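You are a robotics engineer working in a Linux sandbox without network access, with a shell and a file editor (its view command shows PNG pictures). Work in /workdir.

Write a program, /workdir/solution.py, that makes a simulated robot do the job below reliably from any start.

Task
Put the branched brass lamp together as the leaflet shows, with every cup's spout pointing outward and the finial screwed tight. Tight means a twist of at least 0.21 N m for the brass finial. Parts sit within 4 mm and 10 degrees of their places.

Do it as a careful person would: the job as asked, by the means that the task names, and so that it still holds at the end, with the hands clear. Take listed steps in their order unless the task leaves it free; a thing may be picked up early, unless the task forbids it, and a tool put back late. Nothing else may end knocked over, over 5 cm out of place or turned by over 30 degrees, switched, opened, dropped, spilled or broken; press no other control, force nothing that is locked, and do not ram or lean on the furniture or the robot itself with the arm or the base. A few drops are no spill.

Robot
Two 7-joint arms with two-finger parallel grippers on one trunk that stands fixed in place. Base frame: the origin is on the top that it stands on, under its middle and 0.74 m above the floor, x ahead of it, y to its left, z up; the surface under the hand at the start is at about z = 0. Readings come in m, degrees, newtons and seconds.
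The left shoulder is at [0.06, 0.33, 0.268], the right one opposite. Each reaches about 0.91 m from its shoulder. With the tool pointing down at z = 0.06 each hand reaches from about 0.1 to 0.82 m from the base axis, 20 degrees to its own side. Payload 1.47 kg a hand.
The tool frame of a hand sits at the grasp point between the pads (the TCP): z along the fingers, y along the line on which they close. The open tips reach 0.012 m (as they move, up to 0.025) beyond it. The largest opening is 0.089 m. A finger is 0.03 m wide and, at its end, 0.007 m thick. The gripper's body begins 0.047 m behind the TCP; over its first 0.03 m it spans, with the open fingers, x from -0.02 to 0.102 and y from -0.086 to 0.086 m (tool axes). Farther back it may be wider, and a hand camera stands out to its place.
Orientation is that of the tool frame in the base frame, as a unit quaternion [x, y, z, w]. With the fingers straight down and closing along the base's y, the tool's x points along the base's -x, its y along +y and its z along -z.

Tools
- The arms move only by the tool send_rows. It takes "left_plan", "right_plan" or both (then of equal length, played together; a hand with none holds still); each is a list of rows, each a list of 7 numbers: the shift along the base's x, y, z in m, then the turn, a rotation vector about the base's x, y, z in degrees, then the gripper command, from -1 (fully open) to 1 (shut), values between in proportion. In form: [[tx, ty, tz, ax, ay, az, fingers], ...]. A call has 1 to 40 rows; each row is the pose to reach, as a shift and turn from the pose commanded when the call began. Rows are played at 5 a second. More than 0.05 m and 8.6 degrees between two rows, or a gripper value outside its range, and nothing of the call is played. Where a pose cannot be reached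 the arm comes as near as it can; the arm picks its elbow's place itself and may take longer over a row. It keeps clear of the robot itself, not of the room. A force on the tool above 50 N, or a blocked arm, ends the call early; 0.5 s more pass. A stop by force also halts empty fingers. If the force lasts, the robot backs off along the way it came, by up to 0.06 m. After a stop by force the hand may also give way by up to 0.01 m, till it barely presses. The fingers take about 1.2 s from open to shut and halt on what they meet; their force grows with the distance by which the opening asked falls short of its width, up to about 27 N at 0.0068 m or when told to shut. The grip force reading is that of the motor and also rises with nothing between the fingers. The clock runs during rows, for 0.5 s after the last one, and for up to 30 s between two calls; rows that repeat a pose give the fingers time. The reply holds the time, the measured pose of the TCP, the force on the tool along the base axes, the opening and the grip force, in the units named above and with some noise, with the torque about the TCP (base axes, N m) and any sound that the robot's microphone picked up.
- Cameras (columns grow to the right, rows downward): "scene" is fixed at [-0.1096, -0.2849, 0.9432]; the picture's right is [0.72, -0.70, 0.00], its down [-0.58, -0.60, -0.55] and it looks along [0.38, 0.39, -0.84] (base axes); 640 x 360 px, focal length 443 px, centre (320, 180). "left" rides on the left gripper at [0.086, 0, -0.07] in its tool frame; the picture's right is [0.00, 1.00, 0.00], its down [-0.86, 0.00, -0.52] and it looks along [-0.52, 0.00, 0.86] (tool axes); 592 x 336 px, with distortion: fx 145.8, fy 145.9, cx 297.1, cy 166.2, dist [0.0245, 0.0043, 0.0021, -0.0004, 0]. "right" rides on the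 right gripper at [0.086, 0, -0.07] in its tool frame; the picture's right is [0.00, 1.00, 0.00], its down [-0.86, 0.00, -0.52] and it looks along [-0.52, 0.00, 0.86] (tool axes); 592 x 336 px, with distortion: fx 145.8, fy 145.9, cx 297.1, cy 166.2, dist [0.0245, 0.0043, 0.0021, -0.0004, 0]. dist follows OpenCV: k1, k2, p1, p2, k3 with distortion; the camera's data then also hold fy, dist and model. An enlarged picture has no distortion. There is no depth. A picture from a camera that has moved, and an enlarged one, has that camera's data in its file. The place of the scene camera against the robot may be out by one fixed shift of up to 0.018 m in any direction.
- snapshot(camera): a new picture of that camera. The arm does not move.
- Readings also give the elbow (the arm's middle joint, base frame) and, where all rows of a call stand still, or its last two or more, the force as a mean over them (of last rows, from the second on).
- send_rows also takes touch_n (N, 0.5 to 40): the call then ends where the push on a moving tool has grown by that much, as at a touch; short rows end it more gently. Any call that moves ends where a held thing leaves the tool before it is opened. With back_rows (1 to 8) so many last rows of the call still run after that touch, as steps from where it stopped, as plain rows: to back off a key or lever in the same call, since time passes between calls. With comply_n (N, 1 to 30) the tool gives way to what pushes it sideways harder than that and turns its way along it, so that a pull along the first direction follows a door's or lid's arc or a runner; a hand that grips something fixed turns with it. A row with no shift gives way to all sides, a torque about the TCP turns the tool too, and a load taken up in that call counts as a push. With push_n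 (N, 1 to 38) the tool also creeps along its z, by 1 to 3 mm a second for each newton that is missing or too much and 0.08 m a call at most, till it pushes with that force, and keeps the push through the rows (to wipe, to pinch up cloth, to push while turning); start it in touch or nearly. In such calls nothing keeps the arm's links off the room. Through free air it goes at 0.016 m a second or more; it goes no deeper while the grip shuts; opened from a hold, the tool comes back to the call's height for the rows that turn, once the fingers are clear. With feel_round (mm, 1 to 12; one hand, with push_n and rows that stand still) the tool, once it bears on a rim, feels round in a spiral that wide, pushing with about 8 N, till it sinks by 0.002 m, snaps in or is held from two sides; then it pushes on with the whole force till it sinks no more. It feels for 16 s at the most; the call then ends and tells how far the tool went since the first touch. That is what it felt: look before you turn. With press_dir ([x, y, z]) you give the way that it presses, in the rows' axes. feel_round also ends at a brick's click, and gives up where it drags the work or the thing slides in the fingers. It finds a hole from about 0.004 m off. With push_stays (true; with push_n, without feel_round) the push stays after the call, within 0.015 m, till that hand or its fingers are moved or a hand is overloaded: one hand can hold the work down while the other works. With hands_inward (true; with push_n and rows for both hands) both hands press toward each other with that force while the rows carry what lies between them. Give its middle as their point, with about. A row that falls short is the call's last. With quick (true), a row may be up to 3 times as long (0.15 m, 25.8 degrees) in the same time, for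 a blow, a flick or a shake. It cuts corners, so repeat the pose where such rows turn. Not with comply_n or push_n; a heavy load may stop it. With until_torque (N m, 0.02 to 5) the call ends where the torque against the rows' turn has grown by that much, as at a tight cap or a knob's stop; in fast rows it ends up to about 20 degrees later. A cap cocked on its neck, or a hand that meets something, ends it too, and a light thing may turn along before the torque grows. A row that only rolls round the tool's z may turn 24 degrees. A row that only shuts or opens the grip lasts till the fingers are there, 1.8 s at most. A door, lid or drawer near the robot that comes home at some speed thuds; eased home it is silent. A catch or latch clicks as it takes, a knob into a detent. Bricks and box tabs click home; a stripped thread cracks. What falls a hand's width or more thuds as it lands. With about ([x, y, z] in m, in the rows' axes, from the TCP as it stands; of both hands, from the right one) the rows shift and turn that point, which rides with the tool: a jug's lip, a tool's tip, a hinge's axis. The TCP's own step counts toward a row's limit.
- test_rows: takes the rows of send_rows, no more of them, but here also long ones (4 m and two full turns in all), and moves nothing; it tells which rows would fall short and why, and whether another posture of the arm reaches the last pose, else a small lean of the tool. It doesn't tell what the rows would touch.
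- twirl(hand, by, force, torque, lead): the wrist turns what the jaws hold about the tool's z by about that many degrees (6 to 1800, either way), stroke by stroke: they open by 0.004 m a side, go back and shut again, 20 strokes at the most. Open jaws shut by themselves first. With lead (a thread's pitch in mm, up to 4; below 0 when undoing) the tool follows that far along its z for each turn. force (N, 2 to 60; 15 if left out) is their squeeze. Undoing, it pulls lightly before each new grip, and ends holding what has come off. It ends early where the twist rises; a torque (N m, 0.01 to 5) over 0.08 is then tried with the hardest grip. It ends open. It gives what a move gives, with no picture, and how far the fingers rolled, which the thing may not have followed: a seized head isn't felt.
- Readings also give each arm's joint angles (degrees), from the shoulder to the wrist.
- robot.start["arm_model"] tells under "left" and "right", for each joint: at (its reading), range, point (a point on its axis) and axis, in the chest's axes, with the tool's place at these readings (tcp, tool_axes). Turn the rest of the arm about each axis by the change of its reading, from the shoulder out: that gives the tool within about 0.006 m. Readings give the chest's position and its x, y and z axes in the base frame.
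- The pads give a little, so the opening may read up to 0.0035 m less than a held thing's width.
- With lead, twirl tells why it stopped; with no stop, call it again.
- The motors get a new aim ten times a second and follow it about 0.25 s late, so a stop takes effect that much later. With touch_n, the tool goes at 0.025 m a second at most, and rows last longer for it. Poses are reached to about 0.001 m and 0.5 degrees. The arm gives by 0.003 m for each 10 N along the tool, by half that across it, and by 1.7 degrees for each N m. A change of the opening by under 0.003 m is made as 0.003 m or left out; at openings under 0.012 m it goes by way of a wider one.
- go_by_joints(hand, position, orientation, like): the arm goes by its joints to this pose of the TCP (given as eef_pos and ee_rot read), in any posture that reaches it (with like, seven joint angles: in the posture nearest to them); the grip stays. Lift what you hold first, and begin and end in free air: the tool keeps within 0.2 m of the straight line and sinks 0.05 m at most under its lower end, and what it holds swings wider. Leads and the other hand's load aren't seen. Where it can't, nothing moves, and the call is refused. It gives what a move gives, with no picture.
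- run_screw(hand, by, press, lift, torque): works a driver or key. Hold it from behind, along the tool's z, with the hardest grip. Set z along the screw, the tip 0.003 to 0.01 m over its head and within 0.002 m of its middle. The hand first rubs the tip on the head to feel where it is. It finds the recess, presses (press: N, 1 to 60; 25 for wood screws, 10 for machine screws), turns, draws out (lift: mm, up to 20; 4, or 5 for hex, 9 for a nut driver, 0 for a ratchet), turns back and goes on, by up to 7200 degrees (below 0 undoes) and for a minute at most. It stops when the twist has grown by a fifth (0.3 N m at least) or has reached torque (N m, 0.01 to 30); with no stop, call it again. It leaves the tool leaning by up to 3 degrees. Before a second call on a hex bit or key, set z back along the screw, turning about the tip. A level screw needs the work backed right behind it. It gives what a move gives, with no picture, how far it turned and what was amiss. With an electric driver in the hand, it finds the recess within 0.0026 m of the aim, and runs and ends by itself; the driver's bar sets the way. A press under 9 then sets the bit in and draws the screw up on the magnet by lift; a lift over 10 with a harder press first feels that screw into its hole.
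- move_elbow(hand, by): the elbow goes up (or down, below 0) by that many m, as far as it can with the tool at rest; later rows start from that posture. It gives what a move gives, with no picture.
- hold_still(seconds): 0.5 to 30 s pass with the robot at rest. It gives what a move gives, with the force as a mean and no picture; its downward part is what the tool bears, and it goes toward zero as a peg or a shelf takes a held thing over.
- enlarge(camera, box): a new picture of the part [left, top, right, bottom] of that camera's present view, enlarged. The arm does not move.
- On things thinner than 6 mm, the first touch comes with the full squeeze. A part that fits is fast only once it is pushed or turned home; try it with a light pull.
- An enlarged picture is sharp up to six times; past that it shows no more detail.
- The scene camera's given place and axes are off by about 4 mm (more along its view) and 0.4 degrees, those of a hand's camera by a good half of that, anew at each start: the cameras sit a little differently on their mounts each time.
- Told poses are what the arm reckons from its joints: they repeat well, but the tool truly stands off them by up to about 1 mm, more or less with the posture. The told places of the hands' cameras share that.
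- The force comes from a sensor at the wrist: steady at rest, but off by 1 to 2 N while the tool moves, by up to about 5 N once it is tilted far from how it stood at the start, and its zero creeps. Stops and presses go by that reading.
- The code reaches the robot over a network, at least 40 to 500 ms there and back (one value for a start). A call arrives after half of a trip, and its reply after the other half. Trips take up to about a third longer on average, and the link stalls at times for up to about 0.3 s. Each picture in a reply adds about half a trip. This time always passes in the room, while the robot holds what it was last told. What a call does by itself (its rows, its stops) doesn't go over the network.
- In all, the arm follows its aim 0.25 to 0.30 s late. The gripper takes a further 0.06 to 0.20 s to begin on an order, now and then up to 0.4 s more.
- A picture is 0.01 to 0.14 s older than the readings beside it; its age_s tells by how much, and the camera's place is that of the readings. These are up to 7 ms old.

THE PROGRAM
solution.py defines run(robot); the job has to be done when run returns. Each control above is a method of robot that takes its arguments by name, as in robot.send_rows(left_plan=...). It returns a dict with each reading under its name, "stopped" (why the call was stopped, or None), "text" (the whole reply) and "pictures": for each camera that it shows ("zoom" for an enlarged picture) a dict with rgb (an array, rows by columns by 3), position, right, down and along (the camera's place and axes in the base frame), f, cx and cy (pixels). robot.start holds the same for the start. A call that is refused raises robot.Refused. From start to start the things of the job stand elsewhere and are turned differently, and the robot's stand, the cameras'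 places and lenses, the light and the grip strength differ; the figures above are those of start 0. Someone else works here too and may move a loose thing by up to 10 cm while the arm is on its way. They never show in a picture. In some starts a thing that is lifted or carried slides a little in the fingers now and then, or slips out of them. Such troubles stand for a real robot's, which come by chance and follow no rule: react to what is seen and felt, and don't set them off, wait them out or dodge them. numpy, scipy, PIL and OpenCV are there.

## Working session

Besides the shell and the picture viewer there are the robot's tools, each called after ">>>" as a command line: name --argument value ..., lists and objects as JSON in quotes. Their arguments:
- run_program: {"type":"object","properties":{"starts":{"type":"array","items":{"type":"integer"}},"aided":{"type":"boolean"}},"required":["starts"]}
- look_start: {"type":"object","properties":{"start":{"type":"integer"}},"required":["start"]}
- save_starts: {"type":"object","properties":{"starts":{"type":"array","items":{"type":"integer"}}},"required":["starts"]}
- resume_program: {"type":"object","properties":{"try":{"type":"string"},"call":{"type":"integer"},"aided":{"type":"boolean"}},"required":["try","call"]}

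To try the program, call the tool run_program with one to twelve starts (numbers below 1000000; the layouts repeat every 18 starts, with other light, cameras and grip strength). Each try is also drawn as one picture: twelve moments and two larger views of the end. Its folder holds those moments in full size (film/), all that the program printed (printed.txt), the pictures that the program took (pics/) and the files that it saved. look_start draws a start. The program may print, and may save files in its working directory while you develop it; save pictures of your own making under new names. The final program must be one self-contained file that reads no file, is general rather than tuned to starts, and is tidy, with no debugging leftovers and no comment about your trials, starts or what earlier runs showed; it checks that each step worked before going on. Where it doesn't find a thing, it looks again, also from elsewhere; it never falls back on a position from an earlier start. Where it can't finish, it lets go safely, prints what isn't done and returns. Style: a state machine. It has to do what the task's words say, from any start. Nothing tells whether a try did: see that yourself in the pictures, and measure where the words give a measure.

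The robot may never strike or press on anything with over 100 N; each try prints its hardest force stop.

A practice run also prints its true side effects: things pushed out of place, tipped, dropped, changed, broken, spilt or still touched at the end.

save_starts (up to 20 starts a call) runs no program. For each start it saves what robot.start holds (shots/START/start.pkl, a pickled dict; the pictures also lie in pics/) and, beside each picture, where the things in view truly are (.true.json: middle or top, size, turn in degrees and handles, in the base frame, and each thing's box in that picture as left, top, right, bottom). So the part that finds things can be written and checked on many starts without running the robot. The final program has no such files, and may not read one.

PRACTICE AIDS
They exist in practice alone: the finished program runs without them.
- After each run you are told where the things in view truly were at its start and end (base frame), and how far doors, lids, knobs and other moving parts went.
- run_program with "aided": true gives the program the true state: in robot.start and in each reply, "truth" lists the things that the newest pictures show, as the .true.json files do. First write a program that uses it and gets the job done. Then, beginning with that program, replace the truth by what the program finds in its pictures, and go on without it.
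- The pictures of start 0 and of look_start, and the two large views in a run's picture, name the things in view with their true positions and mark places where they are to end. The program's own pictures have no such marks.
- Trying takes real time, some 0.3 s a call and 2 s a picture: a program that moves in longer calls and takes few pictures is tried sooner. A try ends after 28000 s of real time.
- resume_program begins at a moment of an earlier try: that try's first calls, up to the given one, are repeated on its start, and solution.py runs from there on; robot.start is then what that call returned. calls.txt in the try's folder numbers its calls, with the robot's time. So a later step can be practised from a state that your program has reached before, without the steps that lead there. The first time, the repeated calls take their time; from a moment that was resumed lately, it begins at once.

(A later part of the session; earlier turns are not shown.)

```bash
cd /workdir && cat src/6*.py
```

```text
# ---------------------------------------------------------------- the robot

WIDEST = 0.089
JAW_ROOM = 0.011
PICTURE = np.array([592, 336])


class Trouble(Exception):
    """A step did not work out."""


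def facing(azimuth, tilt=0.0):
    """Tool axes pointing down, the camera toward an azimuth; a positive tilt lowers the camera."""
    return turn(UP, azimuth) @ turn(EY, tilt) @ np.diag([1.0, -1, -1])


def between(start, goal, count):
    """Poses along the straight way to a goal."""
    spin = Rotation.from_matrix(goal.R @ start.R.T).as_rotvec()
    return [Pose(start.p + t * (goal.p - start.p), Rotation.from_rotvec(t * spin).as_matrix() @ start.R)
            for t in np.arange(1, count + 1) / count]


class Link:
    """Calls the robot and keeps its newest readings."""

    def __init__(self, robot):
        self.robot = robot
        self.readings = dict(robot.start)

    def __call__(self, control, **arguments):
        try:
            reply = getattr(self.robot, control)(**arguments)
        except self.robot.Refused as refusal:
            raise Trouble(f'{control} was refused: {refusal}') from None
        self.readings.update(reply)
        return reply


class Hand:
    """One arm with its gripper and camera."""

    def __init__(self, link, name):
        self.link, self.name = link, name
        self.side = 1 if name == 'left' else -1
        start = link.readings
        chest = Pose(start['chest position'], square(np.transpose(start['chest axes'])))
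        self.chain = Chain(start['arm_model'][name], chest)
        self.optics = start['pictures'][name]
        self.mount = MOUNT
        self.bias = np.zeros(3)
        self.opening = WIDEST
        self.held = None
        self.hold = None
        self.grasp = None
        self.failed = []

    def read(self, what):
        return np.array(self.link.readings[f'{self.name}_{what}'], float)

    @property
    def pose(self):
        return Pose(self.read('eef_pos') + self.bias, Rotation.from_quat(self.read('ee_rot')).as_matrix())

    @property
    def joints(self):
        return self.read('joint angles')

    @property
    def width(self):
        return float(self.read('width'))

    @property
    def empty(self):
        return self.width < 0.003

    def rows(self, poses, start):
        jaws = float(np.clip(1 - 2 * self.opening / WIDEST, -1, 1))
        return {f'{self.name}_plan': [
            [*(pose.p - start.p).tolist(),
             *Rotation.from_matrix(pose.R @ start.R.T).as_rotvec(degrees=True).tolist(), jaws] for pose in poses]}

    def order(self, control, **arguments):
        """Give an order that moves the hand; returns why the robot stopped, if it did."""
        stopped = self.link(control, **arguments)['stopped']
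        if self.held and (self.empty or 'left the tool' in (stopped or '')):
            raise Trouble(f'the {self.held.kind.name} slipped')
        return stopped

    def follow(self, poses, **options):
        start = self.pose
        for k in range(0, len(poses), 40):
            stopped = self.order('send_rows', **self.rows(poses[k:k + 40], start), **options)
            if stopped:
                return stopped
            start = poses[k:k + 40][-1]
        return None

    def line(self, goal, step):
        start = self.pose
        return between(start, goal, int(max(np.linalg.norm(goal.p - start.p) / step, start.degrees_to(goal) / 8)) + 1)

    def approach(self, goal, step=0.03):
        """Go straight toward a pose through free air; returns whether the arm could reach it."""
        stopped = self.follow(self.line(goal, step) + [goal])
        if stopped:
            raise Trouble(f'the {self.name} arm was stopped: {stopped}')
        return np.linalg.norm(self.pose.p - goal.p) < 0.01

    def glide(self, goal, step=0.03):
        if not self.approach(goal, step):
            raise Trouble(f'the {self.name} hand fell short of its goal')

    def feel(self, goal, newtons, step=0.005):
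        """Go straight toward a pose until something keeps pushing back; returns how far short the hand is."""
        way, short = unit(goal.p - self.pose.p), np.linalg.norm(goal.p - self.pose.p)
        for _ in range(5):
            stopped = self.follow(self.line(goal, step) + [goal], touch_n=newtons)
            before, short = short, float((goal.p - self.pose.p) @ way)
            if not stopped or short < 0.0005 or before - short < 0.001:
                break
        return short

    def swing_to(self, joints):
        """Go to a posture by the joints, in pieces short enough to keep to the expected way."""
        start = self.joints
        count = int(np.abs(joints - start)[:6].max() / 50) + 1
        for piece in np.linspace(start, joints, count + 1)[1:]:
            p, R = self.chain.forward(piece)[:2]
            stopped = self.order('go_by_joints', hand=self.name, position=p[0].tolist(), like=piece.tolist(),
                                 orientation=Rotation.from_matrix(R[0]).as_quat().tolist())
            if stopped:
                raise Trouble(f'the {self.name} arm was stopped: {stopped}')

    def twirl(self, degrees, torque):
        """Turn what is between the fingers along its thread; returns whether the torque was reached, and the turn."""
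        reply = self.link('twirl', hand=self.name, by=degrees, force=20, torque=torque,
                          lead=float(np.copysign(THREAD_PITCH, degrees)))
        self.opening = self.width
        return 'rose to the torque' in (reply['stopped'] or ''), abs(reply.get('fingers rolled', 0))

    def set_jaws(self, opening):
        self.opening = min(opening, WIDEST)
        self.follow([self.pose])

    def release(self):
        """Open the fingers clear of what they hold."""
        self.held = None
        self.set_jaws(self.hold.width + JAW_ROOM)

    def calibrate(self):
        """Find where the camera sits on the hand, from how it sees the fingers."""
        view = self.look(self.pose(corners((-0.018, 0.018), (-0.06, 0.06), (-0.03, 0.015))))
        view.fingers = []
        doubt = spread([0.003, 0.003, 0.005], [0.1, 0.1, 0.3], view.camera.R)
        result = fit([view], fingers(self.width), view.tool, doubt, tries=100)
        if result.found > 0.45:
            self.mount = result.pose.inv() * view.camera
        return result.found > 0.45

    def match(self, view, guess, slide, degrees, tries):
        """Fit the held part to a view; it may have slid and turned only as the pads allow."""
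        across, along, view.load = view.tool.R[:, 1], guess.R @ self.hold.axes[:, 2], []
        axes = square(np.c_[np.cross(across, along), across, along])
        return fit([view], self.held.kind.shape, guess, spread([slide, 0.0005, slide], [0.7, degrees, degrees], axes),
                   tries=tries)

    def regard(self, view):
        """Measure from a view how the held part lies in the fingers."""
        for slide, degrees, tries in [(0.002, 3, 40), (0.006, 12, 150)]:
            result = self.match(view, view.tool * self.grasp, slide, degrees, tries)
            TRACE('regard', self, view, result)
            if result.found > 0.65:
                self.grasp = view.tool.inv() * result.pose
                view.load = [(self.held.kind.shape, result.pose)]
                return
        raise Trouble(f'the {self.held.kind.name} is not seen in the fingers')

    def find_load(self):
        """Make out the held part anew, however it has swivelled; returns whether it is seen."""
        view, part = self.look(self.pose(corners((-0.06, 0.06), (-0.1, 0.1), (-0.02, 0.09))), 2.5), self.load
        pivot, kind = part(self.hold.point), self.held.kind
        guesses = [part.turned(turn(view.tool.R[:, 1], lean) @ turn(part.R[:, 2], spin), pivot)
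                   for lean in (0, -20, 20, -45, 45) for spin in (spins(kind) if self.hold is kind.holds[0] else [0])]
        result = max((self.match(view, guess, 0.004, 7, 30) for guess in guesses), key=lambda fit: fit.merit)
        TRACE('regard', self, view, result)
        if result.found > 0.65:
            self.grasp = view.tool.inv() * result.pose
        return result.found > 0.65

    @property
    def load(self):
        """The pose of the held part."""
        return self.pose * self.grasp

    def bringing(self, pose):
        """The tool pose that brings the held part to a pose."""
        return pose * self.grasp.inv()

    def balls(self, joints):
        """The middles of balls that cover the arm from its elbow on, for each posture."""
        points = self.chain.forward(joints)[2]
        forearm = [points[:, 3] + t * (points[:, 4] - points[:, 3]) for t in np.linspace(0, 1, 7)]
        return np.stack(forearm + [points[:, 6]], 1)

    def look(self, points, least=2.0):
        """A picture of the points, enlarged at least so many times and pieced together if need be."""
        q = (self.pose * MOUNT).inv()(points)
        middle = np.array([self.optics['cx'], self.optics['cy']])
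        pixels = np.clip(self.optics['f'] * q[:, :2] / np.maximum(q[:, 2:], 0.02) + middle, 0, PICTURE)
        low, high = pixels.min(0), pixels.max(0)
        overlap = 5
        counts = np.maximum(np.ceil((high - low - overlap) / (PICTURE / least - overlap)), 1).astype(int)
        size = PICTURE * max((((high - low - overlap) / counts + overlap) / PICTURE).max(), 1 / 6)
        span = np.minimum(counts * (size - overlap) + overlap, PICTURE)
        corner = np.clip((low + high - span) / 2, 0, PICTURE - span)
        tiles = []
        for place in np.ndindex(*counts):
            at = corner + (span - size) * place / np.maximum(counts - 1, 1)
            box = np.clip([at, at + size], 0, PICTURE).ravel().tolist()
            tiles.append(self.link('enlarge', camera=self.name, box=box)['pictures']['zoom'])
        told = Pose(tiles[0]['position'], square(np.transpose([tiles[0][k] for k in ('right', 'down', 'along')])))
        tool = told * MOUNT.inv()
        self.bias = tool.p - self.read('eef_pos')
        view = View(*stitch(tiles), tool, self.mount, self.width)
        if self.held:
            view.load = [(self.held.kind.shape, tool * self.grasp)]
        return view


# ---------------------------------------------------------------- planning

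FAR = 0.03
LINK_RADIUS = 0.068


def box_gaps(points, boxes):
    """How far the nearest of the points is from each box, up to FAR; below 0 inside."""
    points = points[np.all((points > boxes[..., 0].min(0) - FAR) & (points < boxes[..., 1].max(0) + FAR), axis=1)]
    beyond = [np.abs(points[:, k] - boxes[:, k].mean(1)[:, None]) - np.diff(boxes[:, k]) / 2 for k in range(3)]
    return np.maximum(np.maximum(beyond[0], beyond[1]), beyond[2]).min(1, initial=FAR)


def way_up(pose):
    """Upward, as far as that lies in the plane of the finger pads."""
    return unit(UP - pose.R[:, 1] * pose.R[2, 1])


class Space:
    """What stands in the way of a hand and its arm."""

    def __init__(self, hand, things, other):
        points = np.vstack([thing.points for thing in things])
        self.points = points[points[:, 2] > TRAY_FLOOR + 0.002]
        self.tree = cKDTree(self.points)
        self.trays = [thing.pose.inv() for thing in things if thing.kind in TRAYS]
        self.hand = hand
        self.other = cKDTree(other)

    def floor(self, p):
        return TRAY_FLOOR * any(np.all(np.abs(tray(p)[:2]) < (0.145, 0.155)) for tray in self.trays)

    def hand_gaps(self, pose, width, shifts=np.zeros((1, 3))):
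        """The room round the fingers and round the rest of the hand, for each shift of a pose."""
        boxes = hand_boxes(width)
        lowest = pose.p[2] + (boxes * pose.R[2, :, None]).min(2).sum(1) - self.floor(pose.p)
        local = (self.points[np.abs(self.points[:, 1] - pose.p[1]) < 0.21] - pose.p) @ pose.R
        for shift in shifts:
            gaps = np.minimum(box_gaps(local - shift @ pose.R, boxes), lowest + shift[2])
            yield gaps[:4].min(), gaps[4:].min()

    def arm_gap(self, joints):
        balls = self.hand.balls(joints).reshape(-1, 3)
        things = self.tree.query(balls, distance_upper_bound=0.2)[0].min() - LINK_RADIUS
        return min(things, balls[:, 2].min() - LINK_RADIUS, self.other.query(balls)[0].min() - 2.4 * LINK_RADIUS)

    def crowding(self, pose, joints, width, least=0.0012):
        """A price for how tight it is at a pose and on the way up from it; endless where that is blocked."""
        lifts = np.array([0, 0.012, 0.025, 0.045, 0.07, 0.1, 0.14, 0.18])
        shifts = np.outer(np.minimum(lifts, 0.06), way_up(pose)) + np.outer(np.maximum(lifts - 0.06, 0), UP)
        room = np.full(2, FAR)
        for gaps in self.hand_gaps(pose, width, shifts):
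            room = np.minimum(room, gaps)
            if room[0] < least or room[1] < least + 0.002:
                return np.inf
        arm = self.arm_gap(joints)
        if arm < 4 * least:
            return np.inf
        return float((np.maximum(1 - np.r_[room, arm] / [0.005, 0.016, 0.04], 0) ** 2) @ [3, 3, 3])

    def ladder(self, pose, joints, heights):
        """For each height, the pose raised to it or as near to it as the arm can go, with its joint angles."""
        for z in heights:
            raised = Pose([*pose.p[:2], z], pose.R)
            if 0 < z - pose.p[2] < 0.04:
                found, reached = self.hand.chain.solve([raised], [joints])
                if reached[0] and found[0, 3] > 30 and self.arm_gap(found) > 0.005:
                    pose, joints = raised, found[0]
            yield pose, joints

    def passage(self, postures):
        """The least room round the arm, the hand and its load on the way through some postures."""
        path = np.vstack([np.linspace(a, b, int(np.abs(b - a).max() / 3) + 2) for a, b in zip(postures, postures[1:])])
        room = self.arm_gap(path)
        for p, R in zip(*self.hand.chain.forward(path)[:2]):
            room = min(room, *next(self.hand_gaps(Pose(p, R), max(self.hand.width, 0.03))))
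            if self.hand.held:
                load = (Pose(p, R) * self.hand.grasp)(self.hand.held.kind.cloud[::5])
                room = min(room, self.tree.query(load, distance_upper_bound=FAR)[0].min())
        return room


class Stance:
    """A pose of a hand, the joint angles for it and a price for how awkward it is."""

    def __init__(self, pose, joints, price, number):
        self.pose, self.joints, self.price, self.number = pose, joints, price, number
        self.hold = None


def stances(hand, poses, prices=0.0):
    """Stances for those of the poses that point downward and are in reach, the cheapest first."""
    if not poses:
        return []
    p, R = np.array([pose.p for pose in poses]), np.array([pose.R for pose in poses])
    lean = np.degrees(np.arccos(np.clip(-R[:, 2, 2], -1, 1)))
    usable = np.flatnonzero(lean < 58)
    if not len(usable):
        return []
    prices = prices + 0.5 * (lean / 40) ** 2
    for pose in hand.failed:
        prices = prices + 2 * (np.linalg.norm(p - pose.p, axis=1) < 0.03) * ((R * pose.R).sum((1, 2)) > 2.8)
    joints, reached = hand.chain.solve([poses[k] for k in usable])
    prices = prices[usable] + (((joints - [0, 10, 0, 100, 0, 85, 0]) / [130, 95, 80, 65, 110, 72, 175]) ** 4).sum(1)
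    return [Stance(poses[usable[k]], joints[k], prices[k], usable[k]) for k in np.argsort(prices)
            if reached[k] and joints[k, 5] > 8]


class Grip:
    """A pose of the tool in the frame of a part. Grips of one family differ only by their spin."""

    def __init__(self, hold, aside, share, lean, spin):
        R = hold.axes @ facing(spin, lean)
        self.pose = Pose(hold.point + R @ [-aside, 0, share * hold.depth - tip_reach(hold.width)], R)
        self.hold, self.family = hold, (aside, share, lean)
        self.lean = angle(R[:, 2], -UP)
        self.price = hold.spins[spin] + 0.3 * bool(aside) + 0.7 * (share < 1)


@lru_cache(maxsize=None)
def grips(kind):
    """The ways to grip a part; a finial that is gripped from straight above has to lie on the tool's axis."""
    return [Grip(hold, aside, share, lean, spin) for hold in kind.holds for aside in (0, 0.008, -0.008)
            for share in (1, 0.6) for lean in range(-180, 180, 10) for spin in hold.spins
            if not (kind is FINIAL and aside and not lean)]


@lru_cache(maxsize=None)
def only_pads_touch(kind, grip):
    gaps = box_gaps(grip.pose.inv()(kind.cloud), hand_boxes(grip.hold.width))
    return gaps[:4].min() > -0.0008 and gaps[4:].min() > 0.004


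def plan_placing(space, hold, grasp, places, lean, bound=np.inf, least=0.0012):
    """The best stance in which a part held so is at one of the places, or None."""
    best = None
    if angle(grasp.R[:, 2], -UP) <= lean:
        for stance in stances(space.hand, [place * grasp.inv() for place in places]):
            if stance.price >= bound:
                break
            stance.price += space.crowding(stance.pose, stance.joints, hold.width + JAW_ROOM, least)
            if stance.price < bound:
                best, bound = stance, stance.price
    return best


def plan_picking(before, after, thing, places, lean, bound):
    """The best stance in which to take a thing so that it can be put at one of the places, or None."""
    kind, best, tried = thing.kind, None, {}
    choices = [grip for grip in grips(kind) if grip.lean <= lean and places]
    for stance in stances(before.hand, [thing.pose * grip.pose for grip in choices],
                          np.array([grip.price for grip in choices])):
        grip = choices[stance.number]
        key = grip.family if kind.seat else grip
        if stance.price >= bound:
            break
        if (key in tried and tried[key] is None) or not only_pads_touch(kind, grip):
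            continue
        stance.price += before.crowding(stance.pose, stance.joints, grip.hold.width + JAW_ROOM)
        if stance.price < bound and key not in tried:
            tried[key] = plan_placing(after, grip.hold, grip.pose.inv(), places, lean,
                                      bound - stance.price * (not kind.seat))
        if tried.get(key) and stance.price + tried[key].price < bound:
            stance.price += tried[key].price
            stance.hold, best, bound = grip.hold, stance, stance.price
    return best


def open_to_slanted_grip(space, kind, places):
    """Some of the places at which a lying part can be gripped at a slant, from where it can be stood upright."""
    slanted = [grip for grip in grips(kind) if grip.price <= 1 and 35 < grip.lean < 55]
    pairs = [(place, grip) for place in places for grip in slanted
             if abs(place.R[2] @ grip.pose.R[:, 1]) < 0.1 and only_pads_touch(kind, grip)]
    good = []
    for stance in stances(space.hand, [place * grip.pose for place, grip in pairs]):
        place, grip = pairs[stance.number]
        if len(good) < 16 and stance.price < 3 and place not in good:
            if space.crowding(stance.pose, stance.joints, grip.hold.width + JAW_ROOM) < 4:
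                good.append(place)
    return good
```

```bash
cd /workdir && cat src/7*.py
```

```text
# ---------------------------------------------------------------- what is known of the table

class Table:
    """The things on the table; the foot and the parts that are fitted to it make up the lamp."""

    def __init__(self, shoulders):
        self.things = [Thing(POST, Pose())] + [Thing(PEDESTAL, Pose(level(p))) for p in shoulders]
        self.lamp = []

    def of(self, *kinds):
        return [thing for thing in self.things if thing.kind in kinds]

    def loose(self, *kinds):
        return [thing for thing in self.of(*kinds) if thing not in self.lamp]

    def fitted(self, *kinds):
        return [thing for thing in self.lamp if thing.kind in kinds]

    def forget(self, thing):
        self.things.remove(thing)
        self.lamp = [part for part in self.lamp if part is not thing]

    @property
    def foot(self):
        return self.lamp[0]

    def seats(self, kind):
        """The poses in the lamp that are meant for a kind of part."""
        if kind is ARM:
            return [hub.pose * hole for hub in self.fitted(HUB) for hole in HOLES]
        if kind is CUP:
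            return [arm.pose * SOCKET for arm in self.fitted(ARM)]
        return [Pose(level(self.foot.pose.p) + kind.seat * UP)]

    def places(self, kind):
        """The seats that are still open; a part on the rod may be turned in any way."""
        if kind.seat:
            return [Pose(self.seats(kind)[0].p, turn(UP, spin)) for spin in range(0, 360, 15)]
        return [seat for seat in self.seats(kind)
                if all(np.linalg.norm(thing.pose.p - seat.p) > 0.01 for thing in self.fitted(kind))]

    def sits_right(self, kind, pose):
        return any(np.linalg.norm(level(pose.p - seat.p)) < 0.005 and abs(pose.p[2] - seat.p[2]) < 0.003
                   and (pose.tilt if kind.seat else pose.degrees_to(seat)) < 7.5 for seat in self.seats(kind))

    def covered(self, thing):
        """Whether a loose part lies on top of a thing."""
        points = thing.points
        plan = cKDTree(points[:, :2])
        for other in self.loose(*LEAFLET_ORDER):
            apart, nearest = plan.query(other.points[:, :2])
            over = apart < 0.0015
            if other is not thing and over.sum() > 3 and np.median(other.points[over, 2] - points[nearest[over], 2]) > 0:
                return True
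        return False

    def neighbours(self, things):
        """The loose parts that lie close to some things, the closest first."""
        tree = cKDTree(np.vstack([thing.points for thing in things]))
        gaps = {other: tree.query(other.points)[0].min() for other in self.loose(*LEAFLET_ORDER) if other not in things}
        return sorted((other for other in gaps if gaps[other] < 0.04), key=gaps.get)

    def measure(self, views, thing, doubt, tries=40, slack=0.001):
        """Fit a thing to views in which the other things may hide it."""
        others = [other.body for other in self.things if other is not thing and other.kind is not WALL
                  and not (other.kind is FOOT and thing.kind is ROD_TIP)]
        result = fit(views, thing.kind.shape, thing.pose, doubt, others, tries, slack * (len(views) > 1))
        TRACE('measure', thing, views, result)
        return result

    def adjust(self, views, thing, doubt=None):
        """Correct the pose of a thing from views, if it is found there; returns whether it is."""
        if doubt is None:
            upright = thing.pose.tilt < 3 and thing.kind is not ARM
            doubt = spread([0.003, 0.003, 0.0007], [0.3, 0.3, 3]) if upright else spread([0.003, 0.003, 0.0015], 3)
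        result = self.measure(views, thing, doubt)
        if result.found > 0.62:
            thing.pose = result.pose
        return result.found > 0.62

    def refit(self, views, thing):
        """Like adjust, for a thing that may also have rolled or tipped a little."""
        return self.adjust(views, thing) or self.adjust(views, thing, spread([0.004, 0.004, 0.003], 8))

    def move_lamp(self, to):
        shift = level(to - self.foot.pose.p)
        for thing in self.lamp:
            thing.pose = thing.pose.shifted(shift)

    def move_hub(self, pose):
        """Give the hub a new pose; its arms and cups go with it."""
        change = pose * self.fitted(HUB)[0].pose.inv()
        for thing in self.fitted(HUB, ARM, CUP):
            thing.pose = change * thing.pose

    def foot_guesses(self, zones):
        """Where the foot may stand: where it stood, else wherever the views show enough brass."""
        yield from [foot.pose.p for foot in self.fitted(FOOT)]
        guesses = [guess for views, low, high in zones
                   for guess in Hull(views, 'brass', low, high, self.of(LEAFLET)).guesses(FOOT, False)]
        yield from [thing.pose.p for _, thing in sorted(guesses, key=lambda guess: -guess[0])[:6]]

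    def follow_lamp(self, zones, views):
        """Find where the lamp stands and how its hub is turned; returns whether it was found."""
        before = [foot.pose.p for foot in self.fitted(FOOT)]
        for guess in self.foot_guesses(zones):
            if not self.lamp:
                self.lamp = [Thing(FOOT, Pose())]
                self.things.append(self.foot)
            self.move_lamp(guess)
            result = self.measure(showing(views, self.foot), self.foot, spread([0.004, 0.004, 0.002], [0.3, 0.3, 0]))
            if result.found > 0.7:
                self.move_lamp(result.pose.p)
                for hub in self.fitted(HUB):
                    self.follow_hub(views, hub.pose)
                return True
        for place in before:
            self.move_lamp(place)
        return False

    def follow_hub(self, views, start):
        def turn_hub(spin):
            self.move_hub(Pose(start.p, turn(UP, spin) @ start.R))
            return np.mean([self.measure(showing(views, part), part, spread(0.002, [0.3, 0.3, 2])).found
                            for part in self.fitted(HUB, ARM)])

        if turn_hub(0) < 0.8:
            turn_hub(max(sorted(range(-30, 30, 5), key=abs), key=turn_hub))

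    def check_lamp(self, views):
        """Strike off the fitted parts that are gone or askew, and take on those that have fallen into their places."""
        for thing in self.lamp[1:]:
            result = self.measure(showing(views, thing), thing, spread(0.002, [1, 1, 4]))
            askew = thing.kind is CUP and not self.sits_right(CUP, Pose(thing.pose.p, result.pose.R))
            if result.count > 60 and (result.found < 0.45 or askew):
                self.forget(thing)
        for kind in dict.fromkeys(LEAFLET_ORDER):
            for seat in self.places(kind)[:1 if kind.seat else 6]:
                if kind in lacking(LEAFLET_ORDER, self.things):
                    self.look_in_seat(views, kind, seat)
            if kind in lacking(LEAFLET_ORDER, self.lamp):
                break

    def look_in_seat(self, views, kind, seat):
        trials = [Thing(kind, seat * Pose(R=turn(UP, spin))) for spin in ([0] if kind is ARM else spins(kind))]
        doubt = spread(0.002, [1, 1, 3 if kind is ARM else 8])
        best = max((self.measure(showing(views, trial), trial, doubt) for trial in trials), key=lambda fit: fit.merit)
        if best.found > 0.75:
            thing = Thing(kind, Pose(seat.p, best.pose.R))
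            self.things.append(thing)
            if self.sits_right(kind, thing.pose):
                self.lamp.append(thing)

    def spots(self, space, thing, R):
        """Poses at which a part, turned so or about the vertical from that, has free floor near where it is now."""
        edges = np.vstack([flat.points for flat in self.of(FOOT, *TRAYS)])
        low, high = edges.min(0), edges.max(0)
        grid = corners(np.arange(low[0] - 0.08, high[0], 0.01), np.arange(low[1], high[1], 0.01), [0])
        room = cKDTree(level(space.points[space.points[:, 2] < 0.1])).query(grid)[0]
        merit = np.minimum(room, 0.06) - 0.03 * np.linalg.norm(level(grid - thing.middle), axis=1)
        merit[room < 0.03] = -1
        for other in self.of(FOOT, POST, PEDESTAL):
            merit[np.linalg.norm(level(grid - other.pose.p), axis=1) < (0.24 if other.kind is PEDESTAL else 0.18)] = -1
        centre = level(R @ thing.kind.shape.middle) + (thing.kind.cloud @ R[2]).min() * UP
        poses = []
        while merit.max() > 0 and len(poses) < 120:
            spot = grid[merit.argmax()]
            spot = spot + space.floor(spot) * UP
            merit[np.linalg.norm(level(grid - spot), axis=1) < 0.05] = -1
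            turned = [Pose(spot - centre, R).turned(turn(UP, spin), spot) for spin in range(0, 360, 30)]
            poses += [pose for pose in turned if space.tree.query(pose(thing.kind.cloud[::5]))[0].min() > 0.02]
        return poses


class Arms:
    """Both hands. One works at a time, while the other waits at its side."""

    def __init__(self, link):
        self.hands = [Hand(link, name) for name in ('left', 'right')]
        self.table = Table([hand.chain.point[0] for hand in self.hands])
        self.rest = {hand: stances(hand, [Pose([0.12, 0.86 * hand.side, 0.38], facing(85 * hand.side))])[0]
                     for hand in self.hands}

    def other(self, hand):
        return self.hands[hand is self.hands[0]]

    def space(self, hand, without=None):
        other = self.other(hand)
        shoulder, balls = other.chain.point[0], other.balls(self.rest[other].joints)[0]
        things = [thing for thing in self.table.things if thing is not without]
        return Space(hand, things + [Thing(SHOULDER, Pose(level(shoulder)))],
                     np.vstack([np.linspace(shoulder, balls[0], 5), balls]))

    def route(self, hand, goal, joints, rise):
        """A pose above the hand, postures and a pose above the goal: no higher than is needed for plenty of room."""
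        start, space = hand.pose, self.space(hand)
        heights = max(start.p[2], goal.p[2]) + 0.03 * np.arange(-12, 12)
        most, best = 0.002, None
        for z, (top, first), (over, last) in zip(heights, space.ladder(start, hand.joints, heights * rise),
                                                 space.ladder(goal, joints, heights)):
            drawn_in = np.r_[(first[0] + last[0]) / 2, -25, 0, 110, 0, 95, (first[6] + last[6]) / 2]
            for postures in ([last], [drawn_in, last]):
                if heights[12] <= z <= 0.5 and most <= 0.024:
                    room = space.passage([first, *postures])
                    if room > most + 0.001:
                        most, best = room, (top, postures, over)
        if not best:
            raise Trouble(f'there is no free way for the {hand.name} hand')
        return best

    def travel(self, hand, goal, like=None):
        """Up, across by the joints and down to a pose."""
        joints, reached = hand.chain.solve([goal], None if like is None else [like])
        if not reached[0]:
            raise Trouble(f'the {hand.name} hand cannot reach its goal')
        top, postures, over = self.route(hand, goal, joints[0], True)
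        if top.p[2] > hand.pose.p[2] + 0.003 and not hand.approach(top):
            top, postures, over = self.route(hand, goal, joints[0], False)
        for posture in postures:
            hand.swing_to(posture)
        if over.p[2] > goal.p[2] + 0.003:
            hand.glide(goal)

    def park(self, hand):
        if np.abs(hand.joints - self.rest[hand].joints).max() > 10:
            self.travel(hand, self.rest[hand].pose)

    def send(self, hand, goal, like=None):
        self.park(self.other(hand))
        self.travel(hand, goal, like)

    def photograph(self, hand, places, box):
        """Views of a box on the table from some places, with the lower part of that box: a zone."""
        views = []
        for place in places:
            self.send(hand, Pose(place, facing(0)))
            views.append(hand.look(corners(*box), 3.3))
        low, high = np.transpose(box)
        return views, low, np.minimum(high, [np.inf, np.inf, 0.07])

    def photograph_half(self, hand, round_number):
        """A hand's half of the table, from other places and farther out in each round."""
        dx, dy, z, wide = [(0, 0, 0.38, 0.72), (0.06, -0.15, 0.38, 0.8), (0.03, 0.1, 0.42, 0.85)][round_number % 3]
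        places = [(x + dx, (y + dy) * hand.side, z)
                  for x, y in [(0.414, 0.5), (0.214, 0.5), (0.214, 0.14), (0.414, 0.14)]]
        return self.photograph(hand, places, [(0.02, 0.68), sorted((-0.12 * hand.side, wide * hand.side)), (0, 0.07)])

    def photograph_lamp(self, hand):
        x, y, _ = self.table.foot.pose.p
        places = [(np.clip(x + dx, 0.2, 0.44), y + dy * hand.side, 0.38)
                  for dx, dy in [(0.09, 0.15), (-0.1, 0.08), (-0.1, -0.08), (0.09, -0.15)]]
        return self.photograph(hand, places, [(x - 0.19, x + 0.19), (y - 0.19, y + 0.19), (0, 0.15)])
```

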